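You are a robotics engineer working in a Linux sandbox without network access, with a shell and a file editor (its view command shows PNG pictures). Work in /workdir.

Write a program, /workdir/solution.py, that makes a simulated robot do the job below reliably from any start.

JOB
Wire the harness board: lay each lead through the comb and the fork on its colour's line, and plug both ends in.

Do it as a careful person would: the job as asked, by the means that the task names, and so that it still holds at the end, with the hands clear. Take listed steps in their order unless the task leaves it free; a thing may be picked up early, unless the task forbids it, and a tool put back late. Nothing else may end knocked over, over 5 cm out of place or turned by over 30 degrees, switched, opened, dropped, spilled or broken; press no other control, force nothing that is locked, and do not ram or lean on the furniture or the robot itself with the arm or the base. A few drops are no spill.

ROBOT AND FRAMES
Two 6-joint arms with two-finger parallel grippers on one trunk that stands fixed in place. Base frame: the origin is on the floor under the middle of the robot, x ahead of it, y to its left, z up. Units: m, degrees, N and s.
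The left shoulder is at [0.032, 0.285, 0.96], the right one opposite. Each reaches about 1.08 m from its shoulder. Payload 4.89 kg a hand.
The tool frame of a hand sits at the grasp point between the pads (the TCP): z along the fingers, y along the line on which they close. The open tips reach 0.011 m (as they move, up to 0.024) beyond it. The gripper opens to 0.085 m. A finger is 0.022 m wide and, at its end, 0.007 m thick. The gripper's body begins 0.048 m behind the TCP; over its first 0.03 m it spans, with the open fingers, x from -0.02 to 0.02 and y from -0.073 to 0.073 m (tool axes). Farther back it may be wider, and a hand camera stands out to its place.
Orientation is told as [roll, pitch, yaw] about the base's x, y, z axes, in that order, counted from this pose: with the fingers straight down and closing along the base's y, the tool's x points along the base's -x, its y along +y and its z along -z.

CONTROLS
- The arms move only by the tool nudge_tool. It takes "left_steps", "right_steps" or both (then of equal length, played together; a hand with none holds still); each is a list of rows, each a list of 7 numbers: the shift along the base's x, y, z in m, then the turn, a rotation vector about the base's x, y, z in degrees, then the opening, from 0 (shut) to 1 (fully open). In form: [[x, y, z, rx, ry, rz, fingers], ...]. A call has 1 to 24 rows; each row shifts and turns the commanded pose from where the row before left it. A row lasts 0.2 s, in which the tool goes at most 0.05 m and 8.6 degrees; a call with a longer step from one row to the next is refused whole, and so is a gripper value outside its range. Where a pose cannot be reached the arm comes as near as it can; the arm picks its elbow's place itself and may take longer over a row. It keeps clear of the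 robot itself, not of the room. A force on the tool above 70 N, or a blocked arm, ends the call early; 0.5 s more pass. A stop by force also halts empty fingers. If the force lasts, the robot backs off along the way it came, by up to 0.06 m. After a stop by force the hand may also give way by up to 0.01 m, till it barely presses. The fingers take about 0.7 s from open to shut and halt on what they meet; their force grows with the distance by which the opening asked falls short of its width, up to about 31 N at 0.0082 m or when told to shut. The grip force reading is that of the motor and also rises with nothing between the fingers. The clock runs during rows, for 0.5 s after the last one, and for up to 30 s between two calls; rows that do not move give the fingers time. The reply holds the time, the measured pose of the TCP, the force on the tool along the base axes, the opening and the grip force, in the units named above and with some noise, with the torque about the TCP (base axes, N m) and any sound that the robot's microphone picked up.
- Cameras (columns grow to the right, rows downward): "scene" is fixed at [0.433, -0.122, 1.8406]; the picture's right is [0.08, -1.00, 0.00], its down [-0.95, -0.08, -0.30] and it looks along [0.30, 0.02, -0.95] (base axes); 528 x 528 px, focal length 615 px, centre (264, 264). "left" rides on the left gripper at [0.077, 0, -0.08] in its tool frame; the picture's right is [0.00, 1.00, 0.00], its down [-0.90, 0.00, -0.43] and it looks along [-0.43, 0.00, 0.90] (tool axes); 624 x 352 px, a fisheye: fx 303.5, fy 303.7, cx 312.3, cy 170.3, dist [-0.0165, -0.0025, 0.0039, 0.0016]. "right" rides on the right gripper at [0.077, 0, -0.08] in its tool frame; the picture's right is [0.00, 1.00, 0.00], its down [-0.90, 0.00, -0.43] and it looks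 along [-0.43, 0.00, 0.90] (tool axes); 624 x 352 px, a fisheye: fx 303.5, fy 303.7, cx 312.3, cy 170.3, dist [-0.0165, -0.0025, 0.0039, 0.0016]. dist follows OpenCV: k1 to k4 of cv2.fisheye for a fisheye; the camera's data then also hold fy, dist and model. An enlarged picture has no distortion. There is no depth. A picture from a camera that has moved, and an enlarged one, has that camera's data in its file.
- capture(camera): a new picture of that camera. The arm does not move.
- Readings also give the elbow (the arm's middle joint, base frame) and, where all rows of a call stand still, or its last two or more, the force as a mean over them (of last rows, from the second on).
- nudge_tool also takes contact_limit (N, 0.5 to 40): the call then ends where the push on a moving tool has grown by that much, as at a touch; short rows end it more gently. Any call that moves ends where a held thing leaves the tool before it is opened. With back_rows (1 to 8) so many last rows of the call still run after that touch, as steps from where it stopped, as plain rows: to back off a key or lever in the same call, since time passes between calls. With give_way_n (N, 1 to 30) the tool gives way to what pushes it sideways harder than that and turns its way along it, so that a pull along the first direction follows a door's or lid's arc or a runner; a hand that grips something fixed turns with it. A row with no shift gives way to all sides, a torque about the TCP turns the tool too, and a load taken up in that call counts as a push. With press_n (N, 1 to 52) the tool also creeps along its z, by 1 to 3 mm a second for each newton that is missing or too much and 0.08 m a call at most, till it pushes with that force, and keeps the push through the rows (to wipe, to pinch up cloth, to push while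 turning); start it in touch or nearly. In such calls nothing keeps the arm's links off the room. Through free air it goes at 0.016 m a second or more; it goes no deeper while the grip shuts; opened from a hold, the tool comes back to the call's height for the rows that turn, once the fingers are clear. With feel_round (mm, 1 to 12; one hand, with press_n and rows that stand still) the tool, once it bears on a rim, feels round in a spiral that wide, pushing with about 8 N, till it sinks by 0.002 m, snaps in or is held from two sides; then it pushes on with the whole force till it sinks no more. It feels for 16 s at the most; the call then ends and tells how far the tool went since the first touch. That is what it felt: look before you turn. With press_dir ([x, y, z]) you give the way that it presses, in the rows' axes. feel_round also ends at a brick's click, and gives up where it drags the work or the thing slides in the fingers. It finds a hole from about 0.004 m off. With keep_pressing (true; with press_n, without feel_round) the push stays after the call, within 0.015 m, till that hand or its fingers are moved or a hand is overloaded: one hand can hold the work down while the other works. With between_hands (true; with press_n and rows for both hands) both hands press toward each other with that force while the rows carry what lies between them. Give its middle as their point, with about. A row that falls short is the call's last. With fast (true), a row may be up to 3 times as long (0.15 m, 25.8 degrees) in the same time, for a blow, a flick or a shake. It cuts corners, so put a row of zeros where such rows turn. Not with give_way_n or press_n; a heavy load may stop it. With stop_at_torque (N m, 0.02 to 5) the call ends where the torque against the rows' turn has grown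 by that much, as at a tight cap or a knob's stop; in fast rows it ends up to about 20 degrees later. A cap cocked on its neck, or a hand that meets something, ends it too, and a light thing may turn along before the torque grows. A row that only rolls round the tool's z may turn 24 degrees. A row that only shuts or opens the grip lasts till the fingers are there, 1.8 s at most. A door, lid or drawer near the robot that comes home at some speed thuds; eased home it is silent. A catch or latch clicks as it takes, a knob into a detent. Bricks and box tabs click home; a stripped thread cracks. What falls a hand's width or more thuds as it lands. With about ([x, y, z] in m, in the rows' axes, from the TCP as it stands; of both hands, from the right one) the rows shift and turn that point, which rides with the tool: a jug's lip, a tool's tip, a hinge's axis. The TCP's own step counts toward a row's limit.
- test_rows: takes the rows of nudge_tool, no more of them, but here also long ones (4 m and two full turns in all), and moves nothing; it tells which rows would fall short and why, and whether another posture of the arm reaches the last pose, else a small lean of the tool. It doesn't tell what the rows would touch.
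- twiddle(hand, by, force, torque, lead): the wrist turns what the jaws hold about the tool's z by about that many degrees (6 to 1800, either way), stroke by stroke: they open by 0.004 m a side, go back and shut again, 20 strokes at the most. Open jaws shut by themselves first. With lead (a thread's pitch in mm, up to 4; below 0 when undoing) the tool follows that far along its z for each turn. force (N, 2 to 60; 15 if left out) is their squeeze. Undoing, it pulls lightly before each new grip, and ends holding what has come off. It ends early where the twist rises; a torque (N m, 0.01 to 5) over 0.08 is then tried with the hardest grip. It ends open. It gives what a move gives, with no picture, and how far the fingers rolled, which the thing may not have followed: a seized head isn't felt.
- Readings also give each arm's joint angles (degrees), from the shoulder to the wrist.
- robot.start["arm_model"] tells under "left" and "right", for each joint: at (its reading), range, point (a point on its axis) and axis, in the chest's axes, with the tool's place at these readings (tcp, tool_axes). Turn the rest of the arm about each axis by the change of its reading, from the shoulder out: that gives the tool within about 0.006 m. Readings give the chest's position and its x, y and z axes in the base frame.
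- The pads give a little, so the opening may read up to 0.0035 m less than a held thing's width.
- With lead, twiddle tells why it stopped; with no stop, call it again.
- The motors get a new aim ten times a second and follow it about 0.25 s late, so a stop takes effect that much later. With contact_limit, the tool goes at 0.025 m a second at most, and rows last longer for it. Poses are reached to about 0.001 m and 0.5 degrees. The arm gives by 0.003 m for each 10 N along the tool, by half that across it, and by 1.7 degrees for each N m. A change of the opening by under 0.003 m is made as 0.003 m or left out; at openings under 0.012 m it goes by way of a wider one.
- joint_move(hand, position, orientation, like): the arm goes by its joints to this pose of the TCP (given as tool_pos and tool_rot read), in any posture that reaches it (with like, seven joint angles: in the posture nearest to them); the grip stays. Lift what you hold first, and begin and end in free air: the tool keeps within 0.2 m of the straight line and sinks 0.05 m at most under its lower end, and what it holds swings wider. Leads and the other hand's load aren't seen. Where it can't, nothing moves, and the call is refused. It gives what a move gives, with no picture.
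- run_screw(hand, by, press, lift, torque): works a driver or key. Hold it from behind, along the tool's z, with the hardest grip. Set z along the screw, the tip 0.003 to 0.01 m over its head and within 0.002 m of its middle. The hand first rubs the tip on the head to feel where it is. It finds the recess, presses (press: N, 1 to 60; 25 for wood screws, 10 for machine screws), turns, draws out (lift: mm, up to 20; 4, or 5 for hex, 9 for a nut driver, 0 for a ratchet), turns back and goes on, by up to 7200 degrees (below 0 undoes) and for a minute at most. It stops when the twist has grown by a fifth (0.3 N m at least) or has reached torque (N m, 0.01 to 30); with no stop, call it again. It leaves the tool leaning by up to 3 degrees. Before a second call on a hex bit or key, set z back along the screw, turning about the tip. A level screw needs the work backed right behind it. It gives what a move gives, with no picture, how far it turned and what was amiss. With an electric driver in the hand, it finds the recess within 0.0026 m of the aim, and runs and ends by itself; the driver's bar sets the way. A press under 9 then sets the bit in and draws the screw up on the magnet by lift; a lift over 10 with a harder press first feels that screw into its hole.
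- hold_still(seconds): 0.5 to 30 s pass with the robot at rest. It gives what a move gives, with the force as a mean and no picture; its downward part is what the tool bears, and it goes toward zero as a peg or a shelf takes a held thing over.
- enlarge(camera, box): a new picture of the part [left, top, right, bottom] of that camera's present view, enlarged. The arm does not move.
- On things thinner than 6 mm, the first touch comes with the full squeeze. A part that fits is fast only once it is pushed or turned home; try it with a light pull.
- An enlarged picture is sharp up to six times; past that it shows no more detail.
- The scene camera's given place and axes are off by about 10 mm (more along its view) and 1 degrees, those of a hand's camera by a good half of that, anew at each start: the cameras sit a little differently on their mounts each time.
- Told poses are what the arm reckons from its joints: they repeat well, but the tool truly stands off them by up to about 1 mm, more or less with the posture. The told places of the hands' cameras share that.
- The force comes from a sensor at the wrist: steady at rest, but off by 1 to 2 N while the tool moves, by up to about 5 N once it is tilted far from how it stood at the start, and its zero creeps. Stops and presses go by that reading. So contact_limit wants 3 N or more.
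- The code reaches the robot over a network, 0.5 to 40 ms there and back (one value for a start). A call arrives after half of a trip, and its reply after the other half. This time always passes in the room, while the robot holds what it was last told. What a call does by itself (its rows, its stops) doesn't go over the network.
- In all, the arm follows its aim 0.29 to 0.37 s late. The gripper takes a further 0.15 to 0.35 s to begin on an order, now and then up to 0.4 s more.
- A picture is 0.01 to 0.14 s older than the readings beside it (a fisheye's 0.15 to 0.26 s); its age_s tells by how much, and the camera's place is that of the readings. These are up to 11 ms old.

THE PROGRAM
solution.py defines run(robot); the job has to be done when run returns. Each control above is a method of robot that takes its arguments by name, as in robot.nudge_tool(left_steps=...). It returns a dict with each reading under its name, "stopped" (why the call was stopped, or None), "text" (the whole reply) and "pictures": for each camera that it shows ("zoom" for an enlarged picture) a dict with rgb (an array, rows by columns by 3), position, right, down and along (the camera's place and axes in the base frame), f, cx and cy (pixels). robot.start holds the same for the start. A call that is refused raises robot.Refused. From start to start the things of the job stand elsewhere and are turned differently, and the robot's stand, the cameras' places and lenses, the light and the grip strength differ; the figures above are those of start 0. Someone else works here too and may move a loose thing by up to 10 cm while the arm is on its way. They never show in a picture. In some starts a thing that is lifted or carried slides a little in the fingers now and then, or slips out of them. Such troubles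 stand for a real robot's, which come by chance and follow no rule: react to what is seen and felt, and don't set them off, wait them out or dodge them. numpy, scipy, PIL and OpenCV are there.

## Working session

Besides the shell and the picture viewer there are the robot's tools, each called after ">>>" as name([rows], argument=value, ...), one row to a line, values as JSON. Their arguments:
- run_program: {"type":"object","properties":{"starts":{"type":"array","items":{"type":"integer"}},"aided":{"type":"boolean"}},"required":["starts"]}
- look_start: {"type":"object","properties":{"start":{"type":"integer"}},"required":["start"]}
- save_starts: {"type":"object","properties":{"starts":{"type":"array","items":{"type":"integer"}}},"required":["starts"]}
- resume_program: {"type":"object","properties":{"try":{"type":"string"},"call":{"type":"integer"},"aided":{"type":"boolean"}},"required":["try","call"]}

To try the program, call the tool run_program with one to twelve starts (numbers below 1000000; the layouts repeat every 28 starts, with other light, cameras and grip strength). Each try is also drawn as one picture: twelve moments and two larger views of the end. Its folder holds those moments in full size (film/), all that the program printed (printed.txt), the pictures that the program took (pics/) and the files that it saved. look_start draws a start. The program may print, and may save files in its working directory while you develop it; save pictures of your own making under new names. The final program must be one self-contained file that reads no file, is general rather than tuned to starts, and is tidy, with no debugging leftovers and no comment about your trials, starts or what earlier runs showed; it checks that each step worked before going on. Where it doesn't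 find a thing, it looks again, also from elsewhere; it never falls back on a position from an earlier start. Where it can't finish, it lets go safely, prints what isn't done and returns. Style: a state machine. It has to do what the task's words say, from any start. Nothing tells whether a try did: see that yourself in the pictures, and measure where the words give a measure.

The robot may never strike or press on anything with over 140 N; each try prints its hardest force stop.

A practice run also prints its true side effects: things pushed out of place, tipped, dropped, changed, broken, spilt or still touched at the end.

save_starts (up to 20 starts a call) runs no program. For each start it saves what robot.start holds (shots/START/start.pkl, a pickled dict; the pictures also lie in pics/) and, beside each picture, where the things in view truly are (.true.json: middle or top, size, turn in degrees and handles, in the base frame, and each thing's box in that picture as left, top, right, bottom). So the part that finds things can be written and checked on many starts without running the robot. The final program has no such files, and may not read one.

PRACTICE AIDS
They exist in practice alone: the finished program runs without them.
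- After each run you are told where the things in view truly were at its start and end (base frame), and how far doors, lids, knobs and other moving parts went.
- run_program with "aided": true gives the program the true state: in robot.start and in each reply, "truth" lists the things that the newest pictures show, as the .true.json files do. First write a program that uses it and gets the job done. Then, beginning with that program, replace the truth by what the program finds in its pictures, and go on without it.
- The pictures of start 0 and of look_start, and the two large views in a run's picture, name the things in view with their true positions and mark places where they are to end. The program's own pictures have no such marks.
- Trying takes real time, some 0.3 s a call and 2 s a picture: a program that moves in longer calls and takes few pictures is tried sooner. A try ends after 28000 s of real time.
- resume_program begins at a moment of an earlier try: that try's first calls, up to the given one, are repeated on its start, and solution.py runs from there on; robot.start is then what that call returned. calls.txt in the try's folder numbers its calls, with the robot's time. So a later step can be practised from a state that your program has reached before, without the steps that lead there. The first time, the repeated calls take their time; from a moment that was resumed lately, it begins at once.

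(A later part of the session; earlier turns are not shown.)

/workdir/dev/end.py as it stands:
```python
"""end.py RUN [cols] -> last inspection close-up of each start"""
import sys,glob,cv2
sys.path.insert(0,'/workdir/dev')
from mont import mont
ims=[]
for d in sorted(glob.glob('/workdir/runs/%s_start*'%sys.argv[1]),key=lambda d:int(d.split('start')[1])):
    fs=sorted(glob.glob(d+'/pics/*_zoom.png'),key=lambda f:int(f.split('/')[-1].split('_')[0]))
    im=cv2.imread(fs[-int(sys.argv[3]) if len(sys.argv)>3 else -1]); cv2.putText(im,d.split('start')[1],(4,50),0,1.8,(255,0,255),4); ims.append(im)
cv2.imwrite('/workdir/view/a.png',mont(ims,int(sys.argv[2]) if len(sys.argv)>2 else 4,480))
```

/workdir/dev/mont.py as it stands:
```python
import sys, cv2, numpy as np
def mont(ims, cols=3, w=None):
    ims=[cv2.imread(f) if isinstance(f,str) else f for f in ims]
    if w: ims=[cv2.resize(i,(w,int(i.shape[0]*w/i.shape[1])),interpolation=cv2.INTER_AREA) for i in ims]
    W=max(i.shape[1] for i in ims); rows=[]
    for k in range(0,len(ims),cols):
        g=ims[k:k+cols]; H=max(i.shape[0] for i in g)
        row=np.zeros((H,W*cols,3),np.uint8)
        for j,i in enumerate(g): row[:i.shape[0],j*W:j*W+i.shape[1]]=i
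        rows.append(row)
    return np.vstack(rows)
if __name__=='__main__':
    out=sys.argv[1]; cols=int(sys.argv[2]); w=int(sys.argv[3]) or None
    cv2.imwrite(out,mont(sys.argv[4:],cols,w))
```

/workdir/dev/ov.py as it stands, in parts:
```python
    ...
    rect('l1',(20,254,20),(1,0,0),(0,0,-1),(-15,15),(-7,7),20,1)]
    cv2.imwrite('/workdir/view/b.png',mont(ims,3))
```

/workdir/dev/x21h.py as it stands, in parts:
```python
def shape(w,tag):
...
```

```bash
cd /workdir && cat src/*.py | cmp - solution.py && echo same; python3 dev/end.py 063 4; ls view | head
```

```text
same
a.png
b.png
b1.png
b2.png
c.png
m0.png
m1.png
m2.png
```

View /workdir/view/a.png

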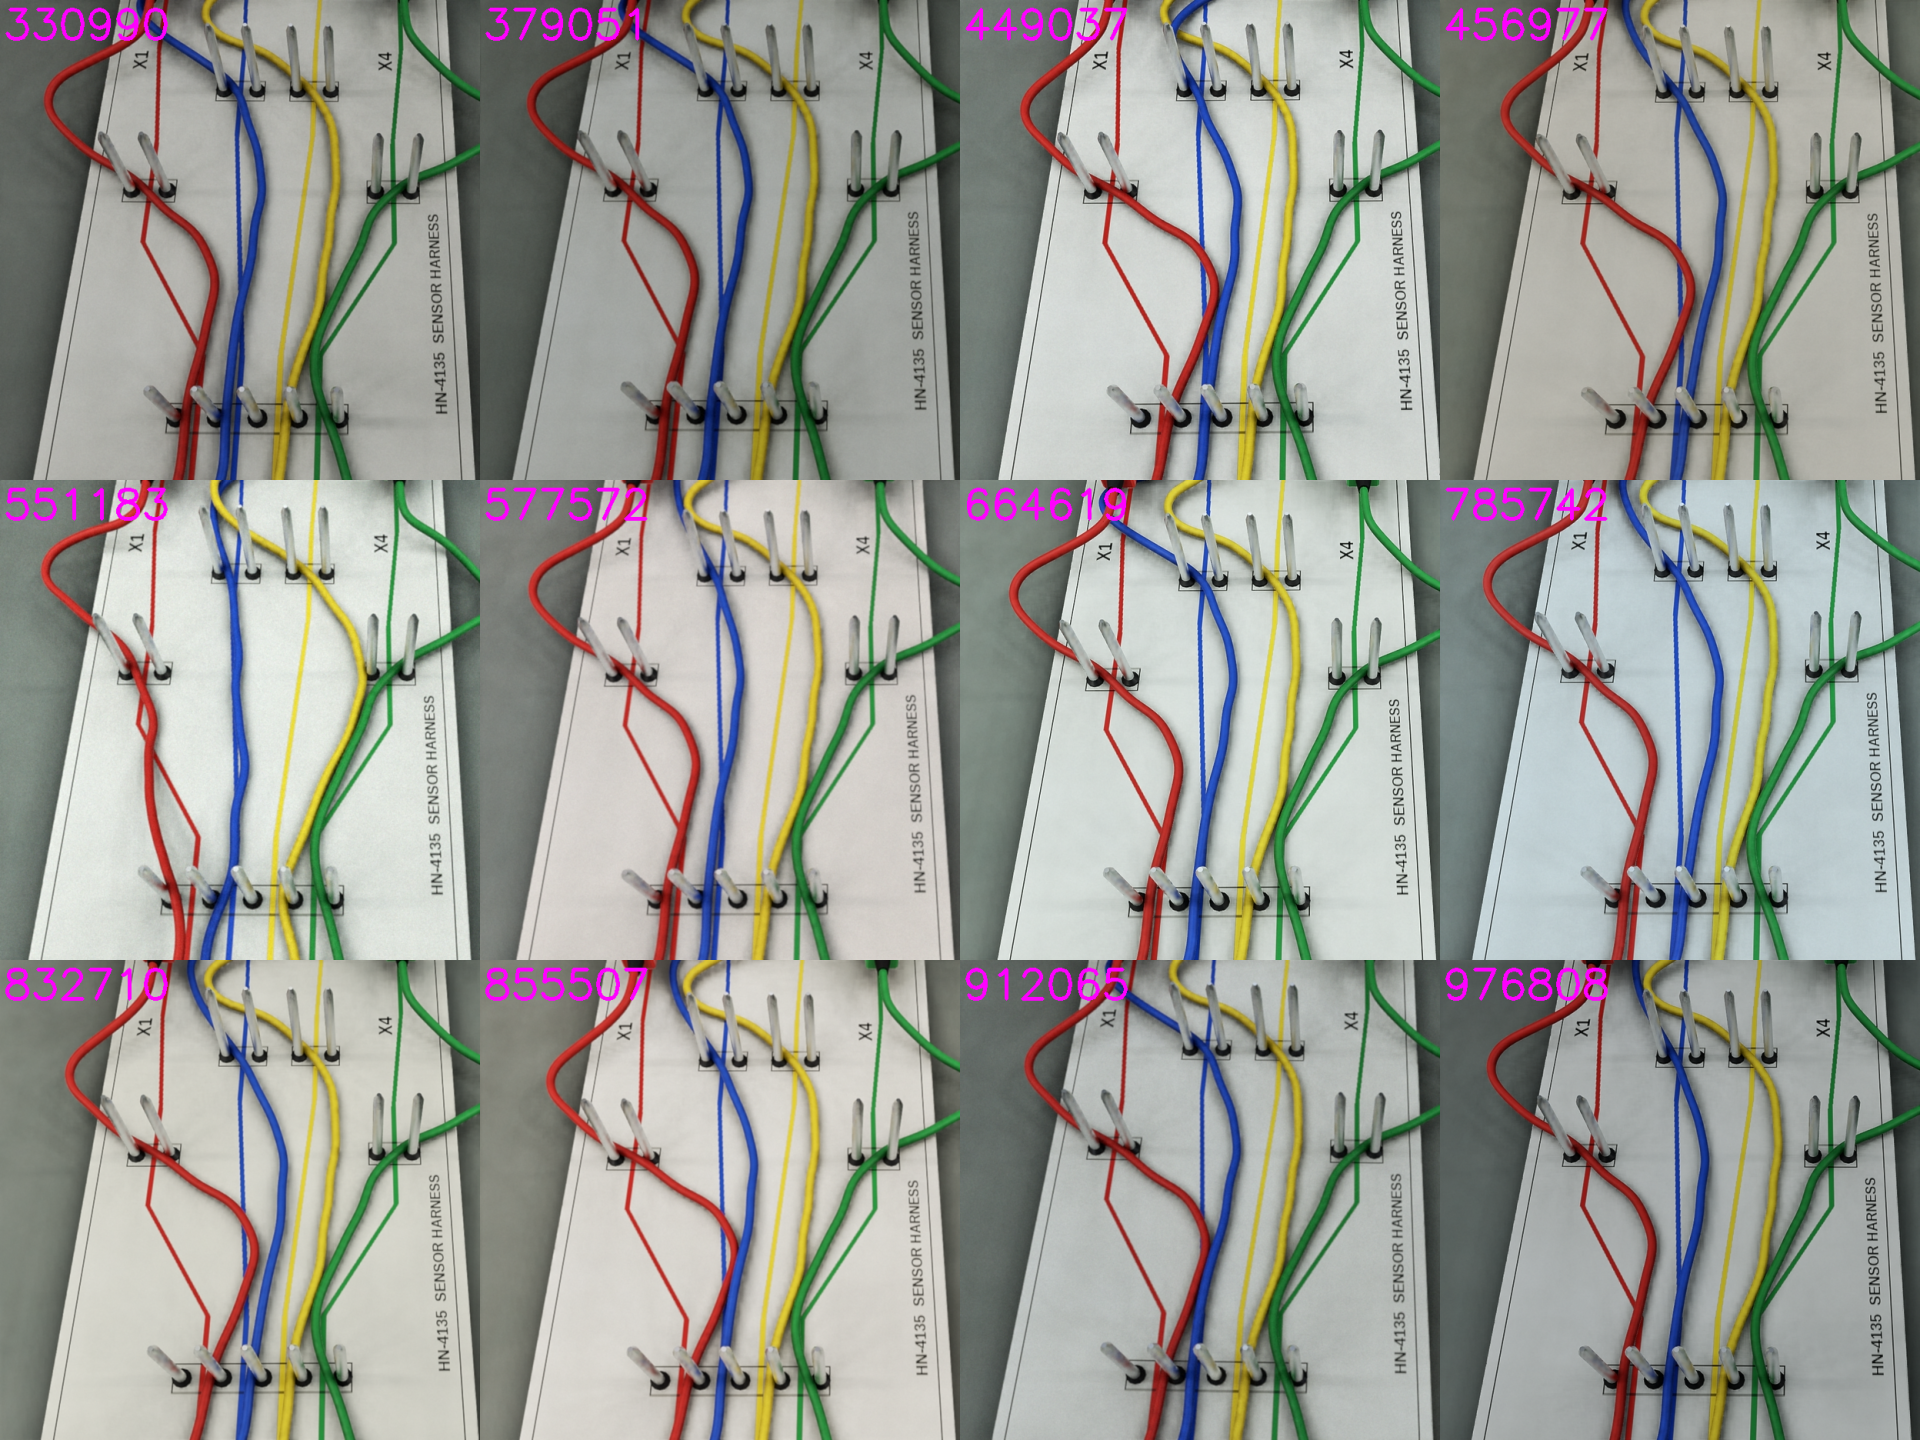

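```bash
cd /workdir && cat dev/end.py; ls runs | grep '^063'; ls runs/063_start551183
```

```text
"""end.py RUN [cols] -> last inspection close-up of each start"""
import sys,glob,cv2
sys.path.insert(0,'/workdir/dev')
from mont import mont
ims=[]
for d in sorted(glob.glob('/workdir/runs/%s_start*'%sys.argv[1]),key=lambda d:int(d.split('start')[1])):
    fs=sorted(glob.glob(d+'/pics/*_zoom.png'),key=lambda f:int(f.split('/')[-1].split('_')[0]))
    im=cv2.imread(fs[-int(sys.argv[3]) if len(sys.argv)>3 else -1]); cv2.putText(im,d.split('start')[1],(4,50),0,1.8,(255,0,255),4); ims.append(im)
cv2.imwrite('/workdir/view/a.png',mont(ims,int(sys.argv[2]) if len(sys.argv)>2 else 4,480))
063_start330990
063_start379051
063_start449037
063_start456977
063_start551183
063_start577572
063_start664619
063_start785742
063_start832710
063_start855507
063_start912065
063_start976808
calls.txt
film
film.png
pics
printed.txt
solution.py
```

View /workdir/runs/063_start551183/film.png

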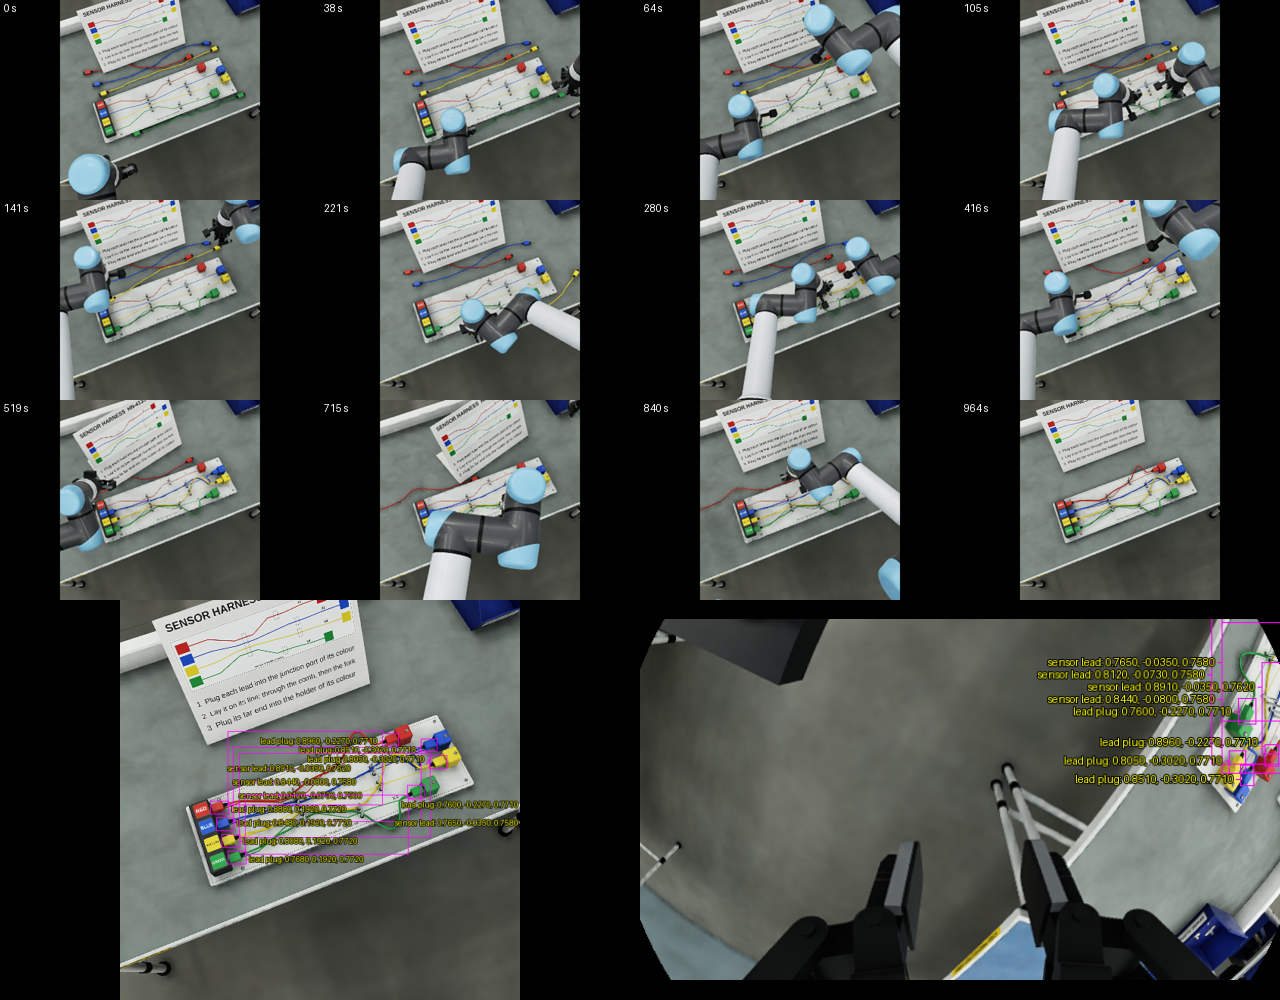

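>>> run_program(starts=[151332,552088,964856,909646,631418,824739,529492,135437,217763,940544,768393,303804])

```text
start 151332: the program ran to its end; ended at 422 s after 304 calls; force stops 0; side effects: none; picture: runs/064_start151332/film.png
truly, at the start (base frame, m): sensor lead middle [0.943, 0.1, 0.743]; lead plug middle [0.943, 0.344, 0.747], turned 0.0 degrees; lead plug middle [0.943, -0.145, 0.747], turned 180.0 degrees; sensor lead middle [0.987, 0.166, 0.743]; lead plug middle [0.982, 0.448, 0.747], turned 1.0 degrees; lead plug middle [0.991, -0.116, 0.747], turned -179.0 degrees; sensor lead middle [0.894, 0.159, 0.743]; lead plug middle [0.882, 0.44, 0.747], turned 2.0 degrees; lead plug middle [0.906, -0.123, 0.747], turned -178.0 degrees; sensor lead middle [0.647, 0.046, 0.743]; lead plug middle [0.667, 0.289, 0.747], turned -5.0 degrees; lead plug middle [0.628, -0.198, 0.747], turned 175.0 degrees
truly, at the end (base frame, m): sensor lead middle [0.837, 0.117, 0.759]; lead plug middle [0.838, 0.342, 0.772], turned -1.0 degrees; lead plug middle [0.846, -0.077, 0.772], turned 180.0 degrees; sensor lead middle [0.804, 0.074, 0.759]; lead plug middle [0.798, 0.342, 0.772], turned 0.0 degrees; lead plug middle [0.801, -0.152, 0.772], turned 180.0 degrees; sensor lead middle [0.767, 0.075, 0.758]; lead plug middle [0.758, 0.342, 0.772], turned 0.0 degrees; lead plug middle [0.755, -0.152, 0.772], turned 179.0 degrees; sensor lead middle [0.715, 0.117, 0.758]; lead plug middle [0.718, 0.342, 0.772], turned 0.0 degrees; lead plug middle [0.71, -0.077, 0.772], turned -180.0 degrees
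All four leads are wired.

start 552088: the program ran to its end; ended at 430 s after 295 calls; force stops 0; side effects: none; picture: runs/064_start552088/film.png
truly, at the start (base frame, m): sensor lead middle [0.943, -0.05, 0.743]; lead plug middle [0.943, 0.194, 0.747], turned 0.0 degrees; lead plug middle [0.943, -0.295, 0.747], turned 180.0 degrees; sensor lead middle [0.979, -0.05, 0.743]; lead plug middle [0.979, 0.232, 0.747], turned 0.0 degrees; lead plug middle [0.979, -0.332, 0.747], turned 180.0 degrees; sensor lead middle [0.896, -0.085, 0.743]; lead plug middle [0.909, 0.196, 0.747], turned -3.0 degrees; lead plug middle [0.882, -0.367, 0.747], turned 177.0 degrees; sensor lead middle [0.65, 0.064, 0.743]; lead plug middle [0.635, 0.308, 0.747], turned 3.0 degrees; lead plug middle [0.665, -0.18, 0.747], turned -177.0 degrees
truly, at the end (base frame, m): sensor lead middle [0.837, -0.033, 0.759]; lead plug middle [0.838, 0.192, 0.772], turned -1.0 degrees; lead plug middle [0.846, -0.227, 0.772], turned 179.0 degrees; sensor lead middle [0.802, -0.075, 0.758]; lead plug middle [0.798, 0.192, 0.772], turned 0.0 degrees; lead plug middle [0.801, -0.302, 0.772], turned 180.0 degrees; sensor lead middle [0.768, -0.075, 0.758]; lead plug middle [0.758, 0.192, 0.772], turned 0.0 degrees; lead plug middle [0.755, -0.302, 0.772], turned 179.0 degrees; sensor lead middle [0.716, -0.033, 0.758]; lead plug middle [0.718, 0.192, 0.772], turned 0.0 degrees; lead plug middle [0.71, -0.227, 0.772], turned 180.0 degrees
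All four leads are wired.

start 964856: the program ran to its end; ended at 422 s after 291 calls; force stops 0; side effects: none; picture: runs/064_start964856/film.png
truly, at the start (base frame, m): sensor lead middle [0.987, 0.038, 0.743]; lead plug middle [1.02, 0.281, 0.747], turned -8.0 degrees; lead plug middle [0.954, -0.204, 0.747], turned 172.0 degrees; sensor lead middle [0.953, -0.089, 0.743]; lead plug middle [0.988, 0.191, 0.747], turned -7.0 degrees; lead plug middle [0.917, -0.369, 0.747], turned 173.0 degrees; sensor lead middle [0.906, 0.095, 0.743]; lead plug middle [0.917, 0.377, 0.747], turned -2.0 degrees; lead plug middle [0.894, -0.187, 0.747], turned 178.0 degrees; sensor lead middle [0.642, 0.04, 0.743]; lead plug middle [0.653, 0.284, 0.747], turned -3.0 degrees; lead plug middle [0.631, -0.205, 0.747], turned 177.0 degrees
truly, at the end (base frame, m): sensor lead middle [0.829, 0.021, 0.759]; lead plug middle [0.838, 0.242, 0.772], turned 0.0 degrees; lead plug middle [0.846, -0.177, 0.771], turned 180.0 degrees; sensor lead middle [0.794, -0.027, 0.758]; lead plug middle [0.798, 0.242, 0.772], turned 0.0 degrees; lead plug middle [0.8, -0.252, 0.772], turned -178.0 degrees; sensor lead middle [0.767, -0.024, 0.758]; lead plug middle [0.758, 0.242, 0.772], turned 0.0 degrees; lead plug middle [0.755, -0.252, 0.771], turned 180.0 degrees; sensor lead middle [0.715, 0.017, 0.758]; lead plug middle [0.718, 0.242, 0.772], turned 0.0 degrees; lead plug middle [0.71, -0.177, 0.772], turned -180.0 degrees
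All four leads are wired.

start 909646: the program ran to its end; ended at 479 s after 347 calls; force stops 0; side effects: none; picture: runs/064_start909646/film.png
truly, at the start (base frame, m): sensor lead middle [1.033, -0.034, 0.744]; lead plug middle [0.983, 0.204, 0.747], turned 1.0 degrees; lead plug middle [1.079, -0.272, 0.747], turned 179.0 degrees; sensor lead middle [1.037, -0.085, 0.743]; lead plug middle [1.023, 0.196, 0.747], turned 4.0 degrees; lead plug middle [1.047, -0.366, 0.747], turned -178.0 degrees; sensor lead middle [0.953, 0.113, 0.743]; lead plug middle [0.938, 0.394, 0.747], turned 3.0 degrees; lead plug middle [0.967, -0.169, 0.747], turned -177.0 degrees; sensor lead middle [0.701, -0.049, 0.743]; lead plug middle [0.705, 0.196, 0.747], turned -1.0 degrees; lead plug middle [0.696, -0.293, 0.747], turned 179.0 degrees
truly, at the end (base frame, m): sensor lead middle [0.88, 0.021, 0.758]; lead plug middle [0.888, 0.242, 0.771], turned 0.0 degrees; lead plug middle [0.896, -0.177, 0.771], turned 179.0 degrees; sensor lead middle [0.844, -0.027, 0.758]; lead plug middle [0.848, 0.242, 0.771], turned 0.0 degrees; lead plug middle [0.85, -0.252, 0.772], turned -177.0 degrees; sensor lead middle [0.817, -0.025, 0.758]; lead plug middle [0.808, 0.242, 0.771], turned 0.0 degrees; lead plug middle [0.805, -0.252, 0.771], turned 179.0 degrees; sensor lead middle [0.766, 0.017, 0.758]; lead plug middle [0.768, 0.241, 0.771], turned 1.0 degrees; lead plug middle [0.76, -0.177, 0.771], turned -180.0 degrees
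red: a plug has slipped out of the fingers
All four leads are wired.

start 631418: the program ran to its end; ended at 486 s after 362 calls; force stops 0; side effects: none; picture: runs/064_start631418/film.png
truly, at the start (base frame, m): sensor lead middle [0.944, -0.123, 0.743]; lead plug middle [0.944, 0.122, 0.747], turned 0.0 degrees; lead plug middle [0.943, -0.367, 0.747], turned 180.0 degrees; sensor lead middle [1.005, -0.154, 0.743]; lead plug middle [1.003, 0.128, 0.747], turned 0.0 degrees; lead plug middle [1.006, -0.436, 0.747], turned -180.0 degrees; sensor lead middle [0.889, -0.153, 0.743]; lead plug middle [0.893, 0.129, 0.747], turned -1.0 degrees; lead plug middle [0.885, -0.435, 0.747], turned 179.0 degrees; sensor lead middle [0.658, -0.031, 0.743]; lead plug middle [0.67, 0.213, 0.747], turned -3.0 degrees; lead plug middle [0.645, -0.275, 0.747], turned 177.0 degrees
truly, at the end (base frame, m): sensor lead middle [0.829, -0.079, 0.759]; lead plug middle [0.838, 0.142, 0.772], turned -1.0 degrees; lead plug middle [0.846, -0.277, 0.772], turned 179.0 degrees; sensor lead middle [0.798, -0.126, 0.761]; lead plug middle [0.798, 0.142, 0.772], turned 0.0 degrees; lead plug middle [0.801, -0.352, 0.772], turned -179.0 degrees; sensor lead middle [0.767, -0.125, 0.758]; lead plug middle [0.758, 0.142, 0.772], turned 1.0 degrees; lead plug middle [0.755, -0.352, 0.772], turned 180.0 degrees; sensor lead middle [0.715, -0.084, 0.758]; lead plug middle [0.718, 0.142, 0.772], turned 1.0 degrees; lead plug middle [0.71, -0.277, 0.772], turned -180.0 degrees
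blue: a plug has slipped out of the fingers
blue: a plug has slipped out of the fingers
All four leads are wired.

start 824739: the program ran to its end; ended at 396 s after 295 calls; force stops 0; side effects: none; picture: runs/064_start824739/film.png
truly, at the start (base frame, m): sensor lead middle [0.943, 0.0, 0.743]; lead plug middle [0.943, 0.244, 0.747], turned 0.0 degrees; lead plug middle [0.943, -0.245, 0.747], turned 180.0 degrees; sensor lead middle [0.997, 0.067, 0.743]; lead plug middle [0.991, 0.349, 0.747], turned 1.0 degrees; lead plug middle [1.002, -0.215, 0.747], turned -179.0 degrees; sensor lead middle [0.908, -0.061, 0.743]; lead plug middle [0.886, 0.22, 0.747], turned 4.0 degrees; lead plug middle [0.928, -0.342, 0.747], turned -176.0 degrees; sensor lead middle [0.653, 0.095, 0.743]; lead plug middle [0.674, 0.338, 0.747], turned -5.0 degrees; lead plug middle [0.632, -0.149, 0.747], turned 175.0 degrees
truly, at the end (base frame, m): sensor lead middle [0.829, 0.021, 0.759]; lead plug middle [0.838, 0.242, 0.771], turned 0.0 degrees; lead plug middle [0.846, -0.177, 0.771], turned 179.0 degrees; sensor lead middle [0.795, -0.027, 0.758]; lead plug middle [0.798, 0.242, 0.771], turned 0.0 degrees; lead plug middle [0.8, -0.252, 0.772], turned -178.0 degrees; sensor lead middle [0.767, -0.025, 0.758]; lead plug middle [0.758, 0.242, 0.771], turned 0.0 degrees; lead plug middle [0.755, -0.252, 0.771], turned 179.0 degrees; sensor lead middle [0.716, 0.017, 0.758]; lead plug middle [0.718, 0.242, 0.771], turned 0.0 degrees; lead plug middle [0.71, -0.177, 0.771], turned 180.0 degrees
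blue: a plug has slipped out of the fingers
All four leads are wired.

start 529492: the program ran to its end; ended at 435 s after 317 calls; force stops 0; side effects: none; picture: runs/064_start529492/film.png
truly, at the start (base frame, m): sensor lead middle [0.943, -0.05, 0.743]; lead plug middle [0.943, 0.194, 0.747], turned 0.0 degrees; lead plug middle [0.943, -0.295, 0.747], turned 180.0 degrees; sensor lead middle [0.979, -0.05, 0.743]; lead plug middle [0.979, 0.232, 0.747], turned 0.0 degrees; lead plug middle [0.979, -0.332, 0.747], turned 180.0 degrees; sensor lead middle [0.896, -0.085, 0.743]; lead plug middle [0.909, 0.196, 0.747], turned -3.0 degrees; lead plug middle [0.882, -0.367, 0.747], turned 177.0 degrees; sensor lead middle [0.65, 0.064, 0.743]; lead plug middle [0.635, 0.308, 0.747], turned 3.0 degrees; lead plug middle [0.665, -0.18, 0.747], turned -177.0 degrees
truly, at the end (base frame, m): sensor lead middle [0.829, -0.029, 0.759]; lead plug middle [0.838, 0.192, 0.772], turned 0.0 degrees; lead plug middle [0.846, -0.227, 0.772], turned 180.0 degrees; sensor lead middle [0.801, -0.075, 0.759]; lead plug middle [0.798, 0.192, 0.772], turned 0.0 degrees; lead plug middle [0.801, -0.302, 0.772], turned 180.0 degrees; sensor lead middle [0.767, -0.075, 0.758]; lead plug middle [0.758, 0.192, 0.772], turned 0.0 degrees; lead plug middle [0.755, -0.302, 0.772], turned 180.0 degrees; sensor lead middle [0.715, -0.033, 0.758]; lead plug middle [0.718, 0.192, 0.772], turned 0.0 degrees; lead plug middle [0.71, -0.227, 0.772], turned -180.0 degrees
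All four leads are wired.

start 135437: the program ran to its end; ended at 372 s after 255 calls; force stops 0; side effects: none; picture: runs/064_start135437/film.png
truly, at the start (base frame, m): sensor lead middle [0.941, -0.028, 0.744]; lead plug middle [0.95, 0.216, 0.747], turned 0.0 degrees; lead plug middle [0.944, -0.271, 0.747], turned -171.0 degrees; sensor lead middle [0.947, 0.042, 0.743]; lead plug middle [0.905, 0.321, 0.747], turned 8.0 degrees; lead plug middle [0.984, -0.237, 0.747], turned -175.0 degrees; sensor lead middle [0.917, -0.155, 0.743]; lead plug middle [0.918, 0.127, 0.747], turned 0.0 degrees; lead plug middle [0.915, -0.437, 0.747], turned 180.0 degrees; sensor lead middle [0.643, -0.072, 0.743]; lead plug middle [0.638, 0.172, 0.747], turned 1.0 degrees; lead plug middle [0.648, -0.317, 0.747], turned -179.0 degrees
truly, at the end (base frame, m): sensor lead middle [0.829, -0.029, 0.759]; lead plug middle [0.838, 0.192, 0.772], turned 0.0 degrees; lead plug middle [0.846, -0.227, 0.772], turned 180.0 degrees; sensor lead middle [0.803, -0.076, 0.76]; lead plug middle [0.798, 0.192, 0.772], turned 0.0 degrees; lead plug middle [0.801, -0.302, 0.772], turned 180.0 degrees; sensor lead middle [0.767, -0.075, 0.758]; lead plug middle [0.758, 0.192, 0.772], turned 0.0 degrees; lead plug middle [0.755, -0.302, 0.772], turned 180.0 degrees; sensor lead middle [0.716, -0.033, 0.758]; lead plug middle [0.718, 0.192, 0.772], turned 0.0 degrees; lead plug middle [0.71, -0.227, 0.772], turned 180.0 degrees
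All four leads are wired.

start 217763: the program ran to its end; ended at 469 s after 328 calls; force stops 0; side effects: none; picture: runs/064_start217763/film.png
truly, at the start (base frame, m): sensor lead middle [0.991, -0.05, 0.743]; lead plug middle [0.993, 0.194, 0.747], turned 0.0 degrees; lead plug middle [0.98, -0.295, 0.747], turned 174.0 degrees; sensor lead middle [1.006, -0.166, 0.743]; lead plug middle [1.018, 0.116, 0.747], turned -3.0 degrees; lead plug middle [0.993, -0.448, 0.747], turned 177.0 degrees; sensor lead middle [0.957, -0.032, 0.743]; lead plug middle [0.955, 0.25, 0.747], turned 0.0 degrees; lead plug middle [0.958, -0.314, 0.747], turned -180.0 degrees; sensor lead middle [0.697, -0.069, 0.743]; lead plug middle [0.708, 0.175, 0.747], turned -3.0 degrees; lead plug middle [0.686, -0.313, 0.747], turned 177.0 degrees
truly, at the end (base frame, m): sensor lead middle [0.878, -0.028, 0.762]; lead plug middle [0.888, 0.192, 0.772], turned 0.0 degrees; lead plug middle [0.896, -0.227, 0.772], turned 179.0 degrees; sensor lead middle [0.853, -0.075, 0.76]; lead plug middle [0.848, 0.192, 0.772], turned 0.0 degrees; lead plug middle [0.851, -0.302, 0.772], turned 180.0 degrees; sensor lead middle [0.818, -0.075, 0.758]; lead plug middle [0.808, 0.192, 0.772], turned 0.0 degrees; lead plug middle [0.805, -0.302, 0.772], turned 179.0 degrees; sensor lead middle [0.766, -0.033, 0.758]; lead plug middle [0.768, 0.192, 0.772], turned 0.0 degrees; lead plug middle [0.76, -0.227, 0.771], turned -180.0 degrees
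All four leads are wired.

start 940544: the program ran to its end; ended at 486 s after 354 calls; force stops 0; side effects: none; picture: runs/064_start940544/film.png
truly, at the start (base frame, m): sensor lead middle [0.993, -0.05, 0.743]; lead plug middle [0.993, 0.194, 0.747], turned 0.0 degrees; lead plug middle [0.993, -0.295, 0.747], turned 180.0 degrees; sensor lead middle [1.06, -0.083, 0.743]; lead plug middle [1.075, 0.199, 0.747], turned -3.0 degrees; lead plug middle [1.044, -0.364, 0.747], turned 177.0 degrees; sensor lead middle [0.958, -0.124, 0.743]; lead plug middle [0.955, 0.158, 0.747], turned 0.0 degrees; lead plug middle [0.96, -0.406, 0.747], turned -180.0 degrees; sensor lead middle [0.705, -0.049, 0.743]; lead plug middle [0.707, 0.195, 0.747], turned -1.0 degrees; lead plug middle [0.702, -0.294, 0.747], turned 179.0 degrees
truly, at the end (base frame, m): sensor lead middle [0.885, -0.032, 0.759]; lead plug middle [0.888, 0.192, 0.772], turned -1.0 degrees; lead plug middle [0.896, -0.227, 0.772], turned 179.0 degrees; sensor lead middle [0.844, -0.077, 0.758]; lead plug middle [0.848, 0.192, 0.772], turned 0.0 degrees; lead plug middle [0.851, -0.302, 0.772], turned -179.0 degrees; sensor lead middle [0.818, -0.075, 0.758]; lead plug middle [0.808, 0.192, 0.772], turned 0.0 degrees; lead plug middle [0.805, -0.302, 0.772], turned 179.0 degrees; sensor lead middle [0.767, -0.032, 0.759]; lead plug middle [0.768, 0.192, 0.772], turned 1.0 degrees; lead plug middle [0.76, -0.227, 0.772], turned 180.0 degrees
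red: a plug has slipped out of the fingers
All four leads are wired.

start 768393: the program ran to its end; ended at 383 s after 272 calls; force stops 0; side effects: none; picture: runs/064_start768393/film.png
truly, at the start (base frame, m): sensor lead middle [0.945, -0.012, 0.743]; lead plug middle [0.945, 0.233, 0.747], turned 0.0 degrees; lead plug middle [0.945, -0.256, 0.747], turned -180.0 degrees; sensor lead middle [0.896, -0.123, 0.743]; lead plug middle [0.887, 0.159, 0.747], turned 2.0 degrees; lead plug middle [0.927, -0.403, 0.747], turned -175.0 degrees; sensor lead middle [0.909, 0.114, 0.743]; lead plug middle [0.892, 0.396, 0.747], turned 3.0 degrees; lead plug middle [0.922, -0.168, 0.747], turned -178.0 degrees; sensor lead middle [0.65, -0.061, 0.743]; lead plug middle [0.64, 0.183, 0.747], turned 2.0 degrees; lead plug middle [0.66, -0.305, 0.747], turned -178.0 degrees
truly, at the end (base frame, m): sensor lead middle [0.837, 0.017, 0.759]; lead plug middle [0.838, 0.242, 0.772], turned 0.0 degrees; lead plug middle [0.846, -0.177, 0.772], turned 179.0 degrees; sensor lead middle [0.795, -0.028, 0.758]; lead plug middle [0.798, 0.242, 0.772], turned 0.0 degrees; lead plug middle [0.801, -0.252, 0.772], turned -178.0 degrees; sensor lead middle [0.767, -0.024, 0.758]; lead plug middle [0.758, 0.242, 0.772], turned 0.0 degrees; lead plug middle [0.755, -0.252, 0.771], turned 180.0 degrees; sensor lead middle [0.716, 0.017, 0.758]; lead plug middle [0.718, 0.242, 0.772], turned 1.0 degrees; lead plug middle [0.71, -0.177, 0.772], turned -180.0 degrees
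All four leads are wired.

start 303804: the program ran to its end; ended at 426 s after 291 calls; force stops 0; side effects: none; picture: runs/064_start303804/film.png
truly, at the start (base frame, m): sensor lead middle [0.987, 0.038, 0.743]; lead plug middle [1.02, 0.28, 0.747], turned -8.0 degrees; lead plug middle [0.954, -0.204, 0.747], turned 172.0 degrees; sensor lead middle [0.953, -0.089, 0.743]; lead plug middle [0.988, 0.191, 0.747], turned -7.0 degrees; lead plug middle [0.917, -0.369, 0.747], turned 173.0 degrees; sensor lead middle [0.906, 0.095, 0.743]; lead plug middle [0.917, 0.377, 0.747], turned -2.0 degrees; lead plug middle [0.893, -0.187, 0.747], turned 178.0 degrees; sensor lead middle [0.642, 0.04, 0.743]; lead plug middle [0.653, 0.284, 0.747], turned -3.0 degrees; lead plug middle [0.631, -0.205, 0.747], turned 177.0 degrees
truly, at the end (base frame, m): sensor lead middle [0.829, 0.021, 0.759]; lead plug middle [0.838, 0.242, 0.772], turned 0.0 degrees; lead plug middle [0.846, -0.177, 0.771], turned 180.0 degrees; sensor lead middle [0.795, -0.027, 0.758]; lead plug middle [0.798, 0.242, 0.772], turned 0.0 degrees; lead plug middle [0.8, -0.252, 0.772], turned -178.0 degrees; sensor lead middle [0.767, -0.025, 0.758]; lead plug middle [0.758, 0.242, 0.772], turned 1.0 degrees; lead plug middle [0.755, -0.252, 0.771], turned 180.0 degrees; sensor lead middle [0.716, 0.017, 0.758]; lead plug middle [0.718, 0.242, 0.772], turned 0.0 degrees; lead plug middle [0.71, -0.177, 0.771], turned -180.0 degrees
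All four leads are wired.
```

```bash
cd /workdir && python3 dev/end.py 064 4; grep -c slipped runs/06[234]_start*/printed.txt | grep -v ':0'; echo; grep -hv -e slipped -e 'All four' runs/06[234]_start*/printed.txt | sort | uniq -c; for d in runs/06[234]_start*; do cmp -s $d/solution.py solution.py || echo differs $d; done
```

```text
runs/062_start684487/printed.txt:1
runs/063_start551183/printed.txt:2
runs/063_start832710/printed.txt:1
runs/064_start631418/printed.txt:2
runs/064_start824739/printed.txt:1
runs/064_start909646/printed.txt:1
runs/064_start940544/printed.txt:1

      1 red: the cord has not come out of the chart's foot
```

View /workdir/view/a.png

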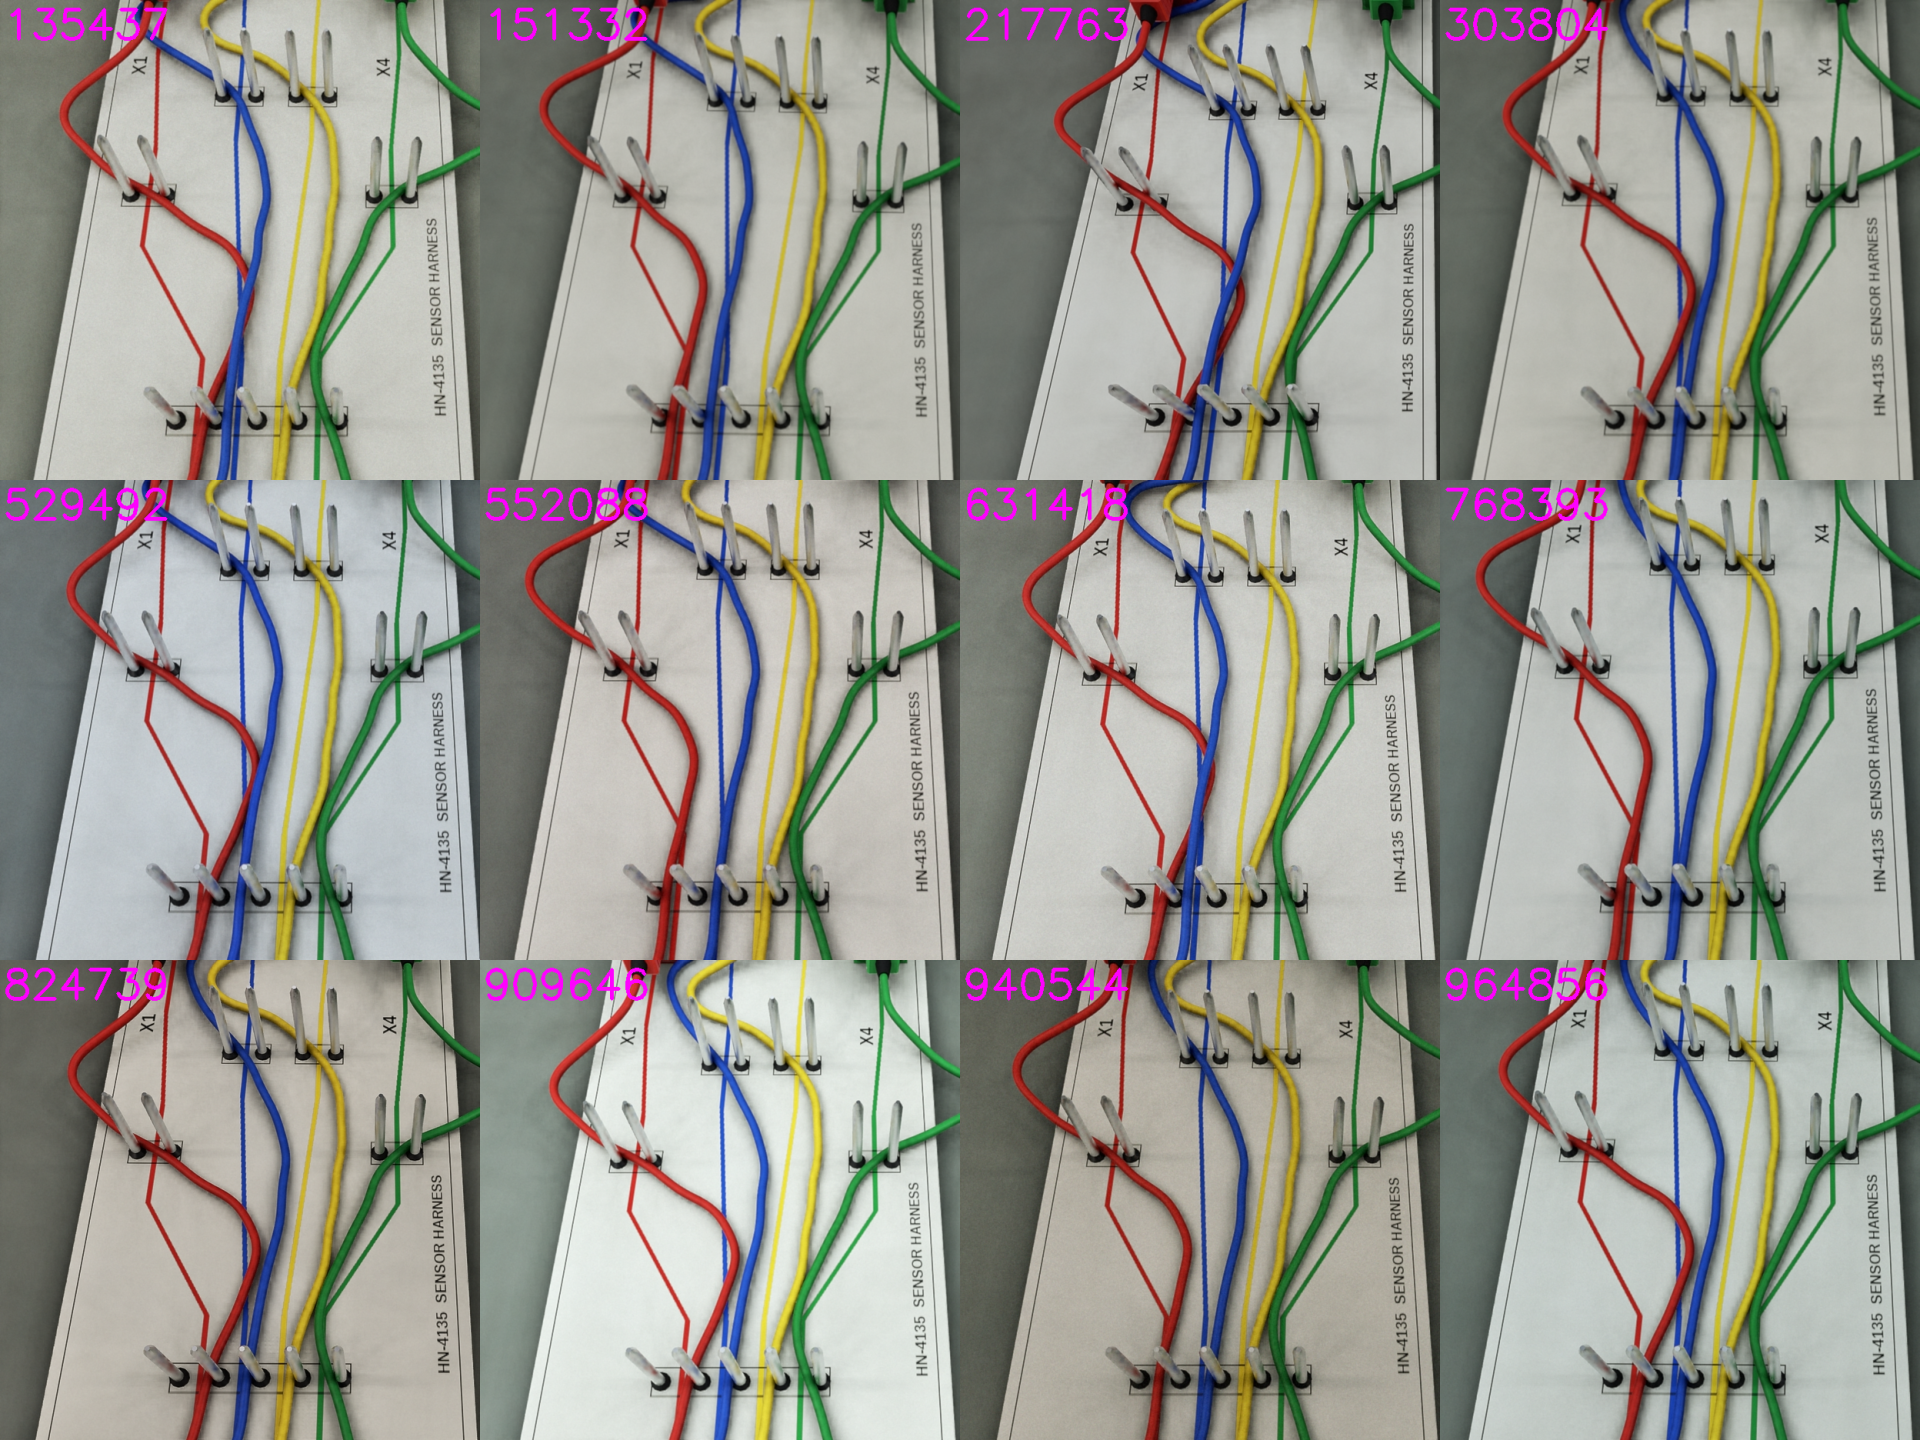

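```bash
cd /workdir && python3 - <<'E'
import glob,cv2,numpy as np
ims=[]
for s in (217763,135437,631418):
    fs=sorted(glob.glob('runs/064_start%d/pics/*_zoom.png'%s),key=lambda f:int(f.split('/')[-1].split('_')[0]))
    im=cv2.imread(fs[-1]); h,w=im.shape[:2]
    im=im[:, int(.1*w):int(.8*w)]
    im=cv2.resize(im,(660,int(660*im.shape[0]/im.shape[1])),interpolation=cv2.INTER_CUBIC)
    cv2.putText(im,str(s),(4,30),0,1,(255,0,255),2); ims.append(im)
cv2.imwrite('view/b.png',np.hstack(ims))
E
```

```text
(no output)
```

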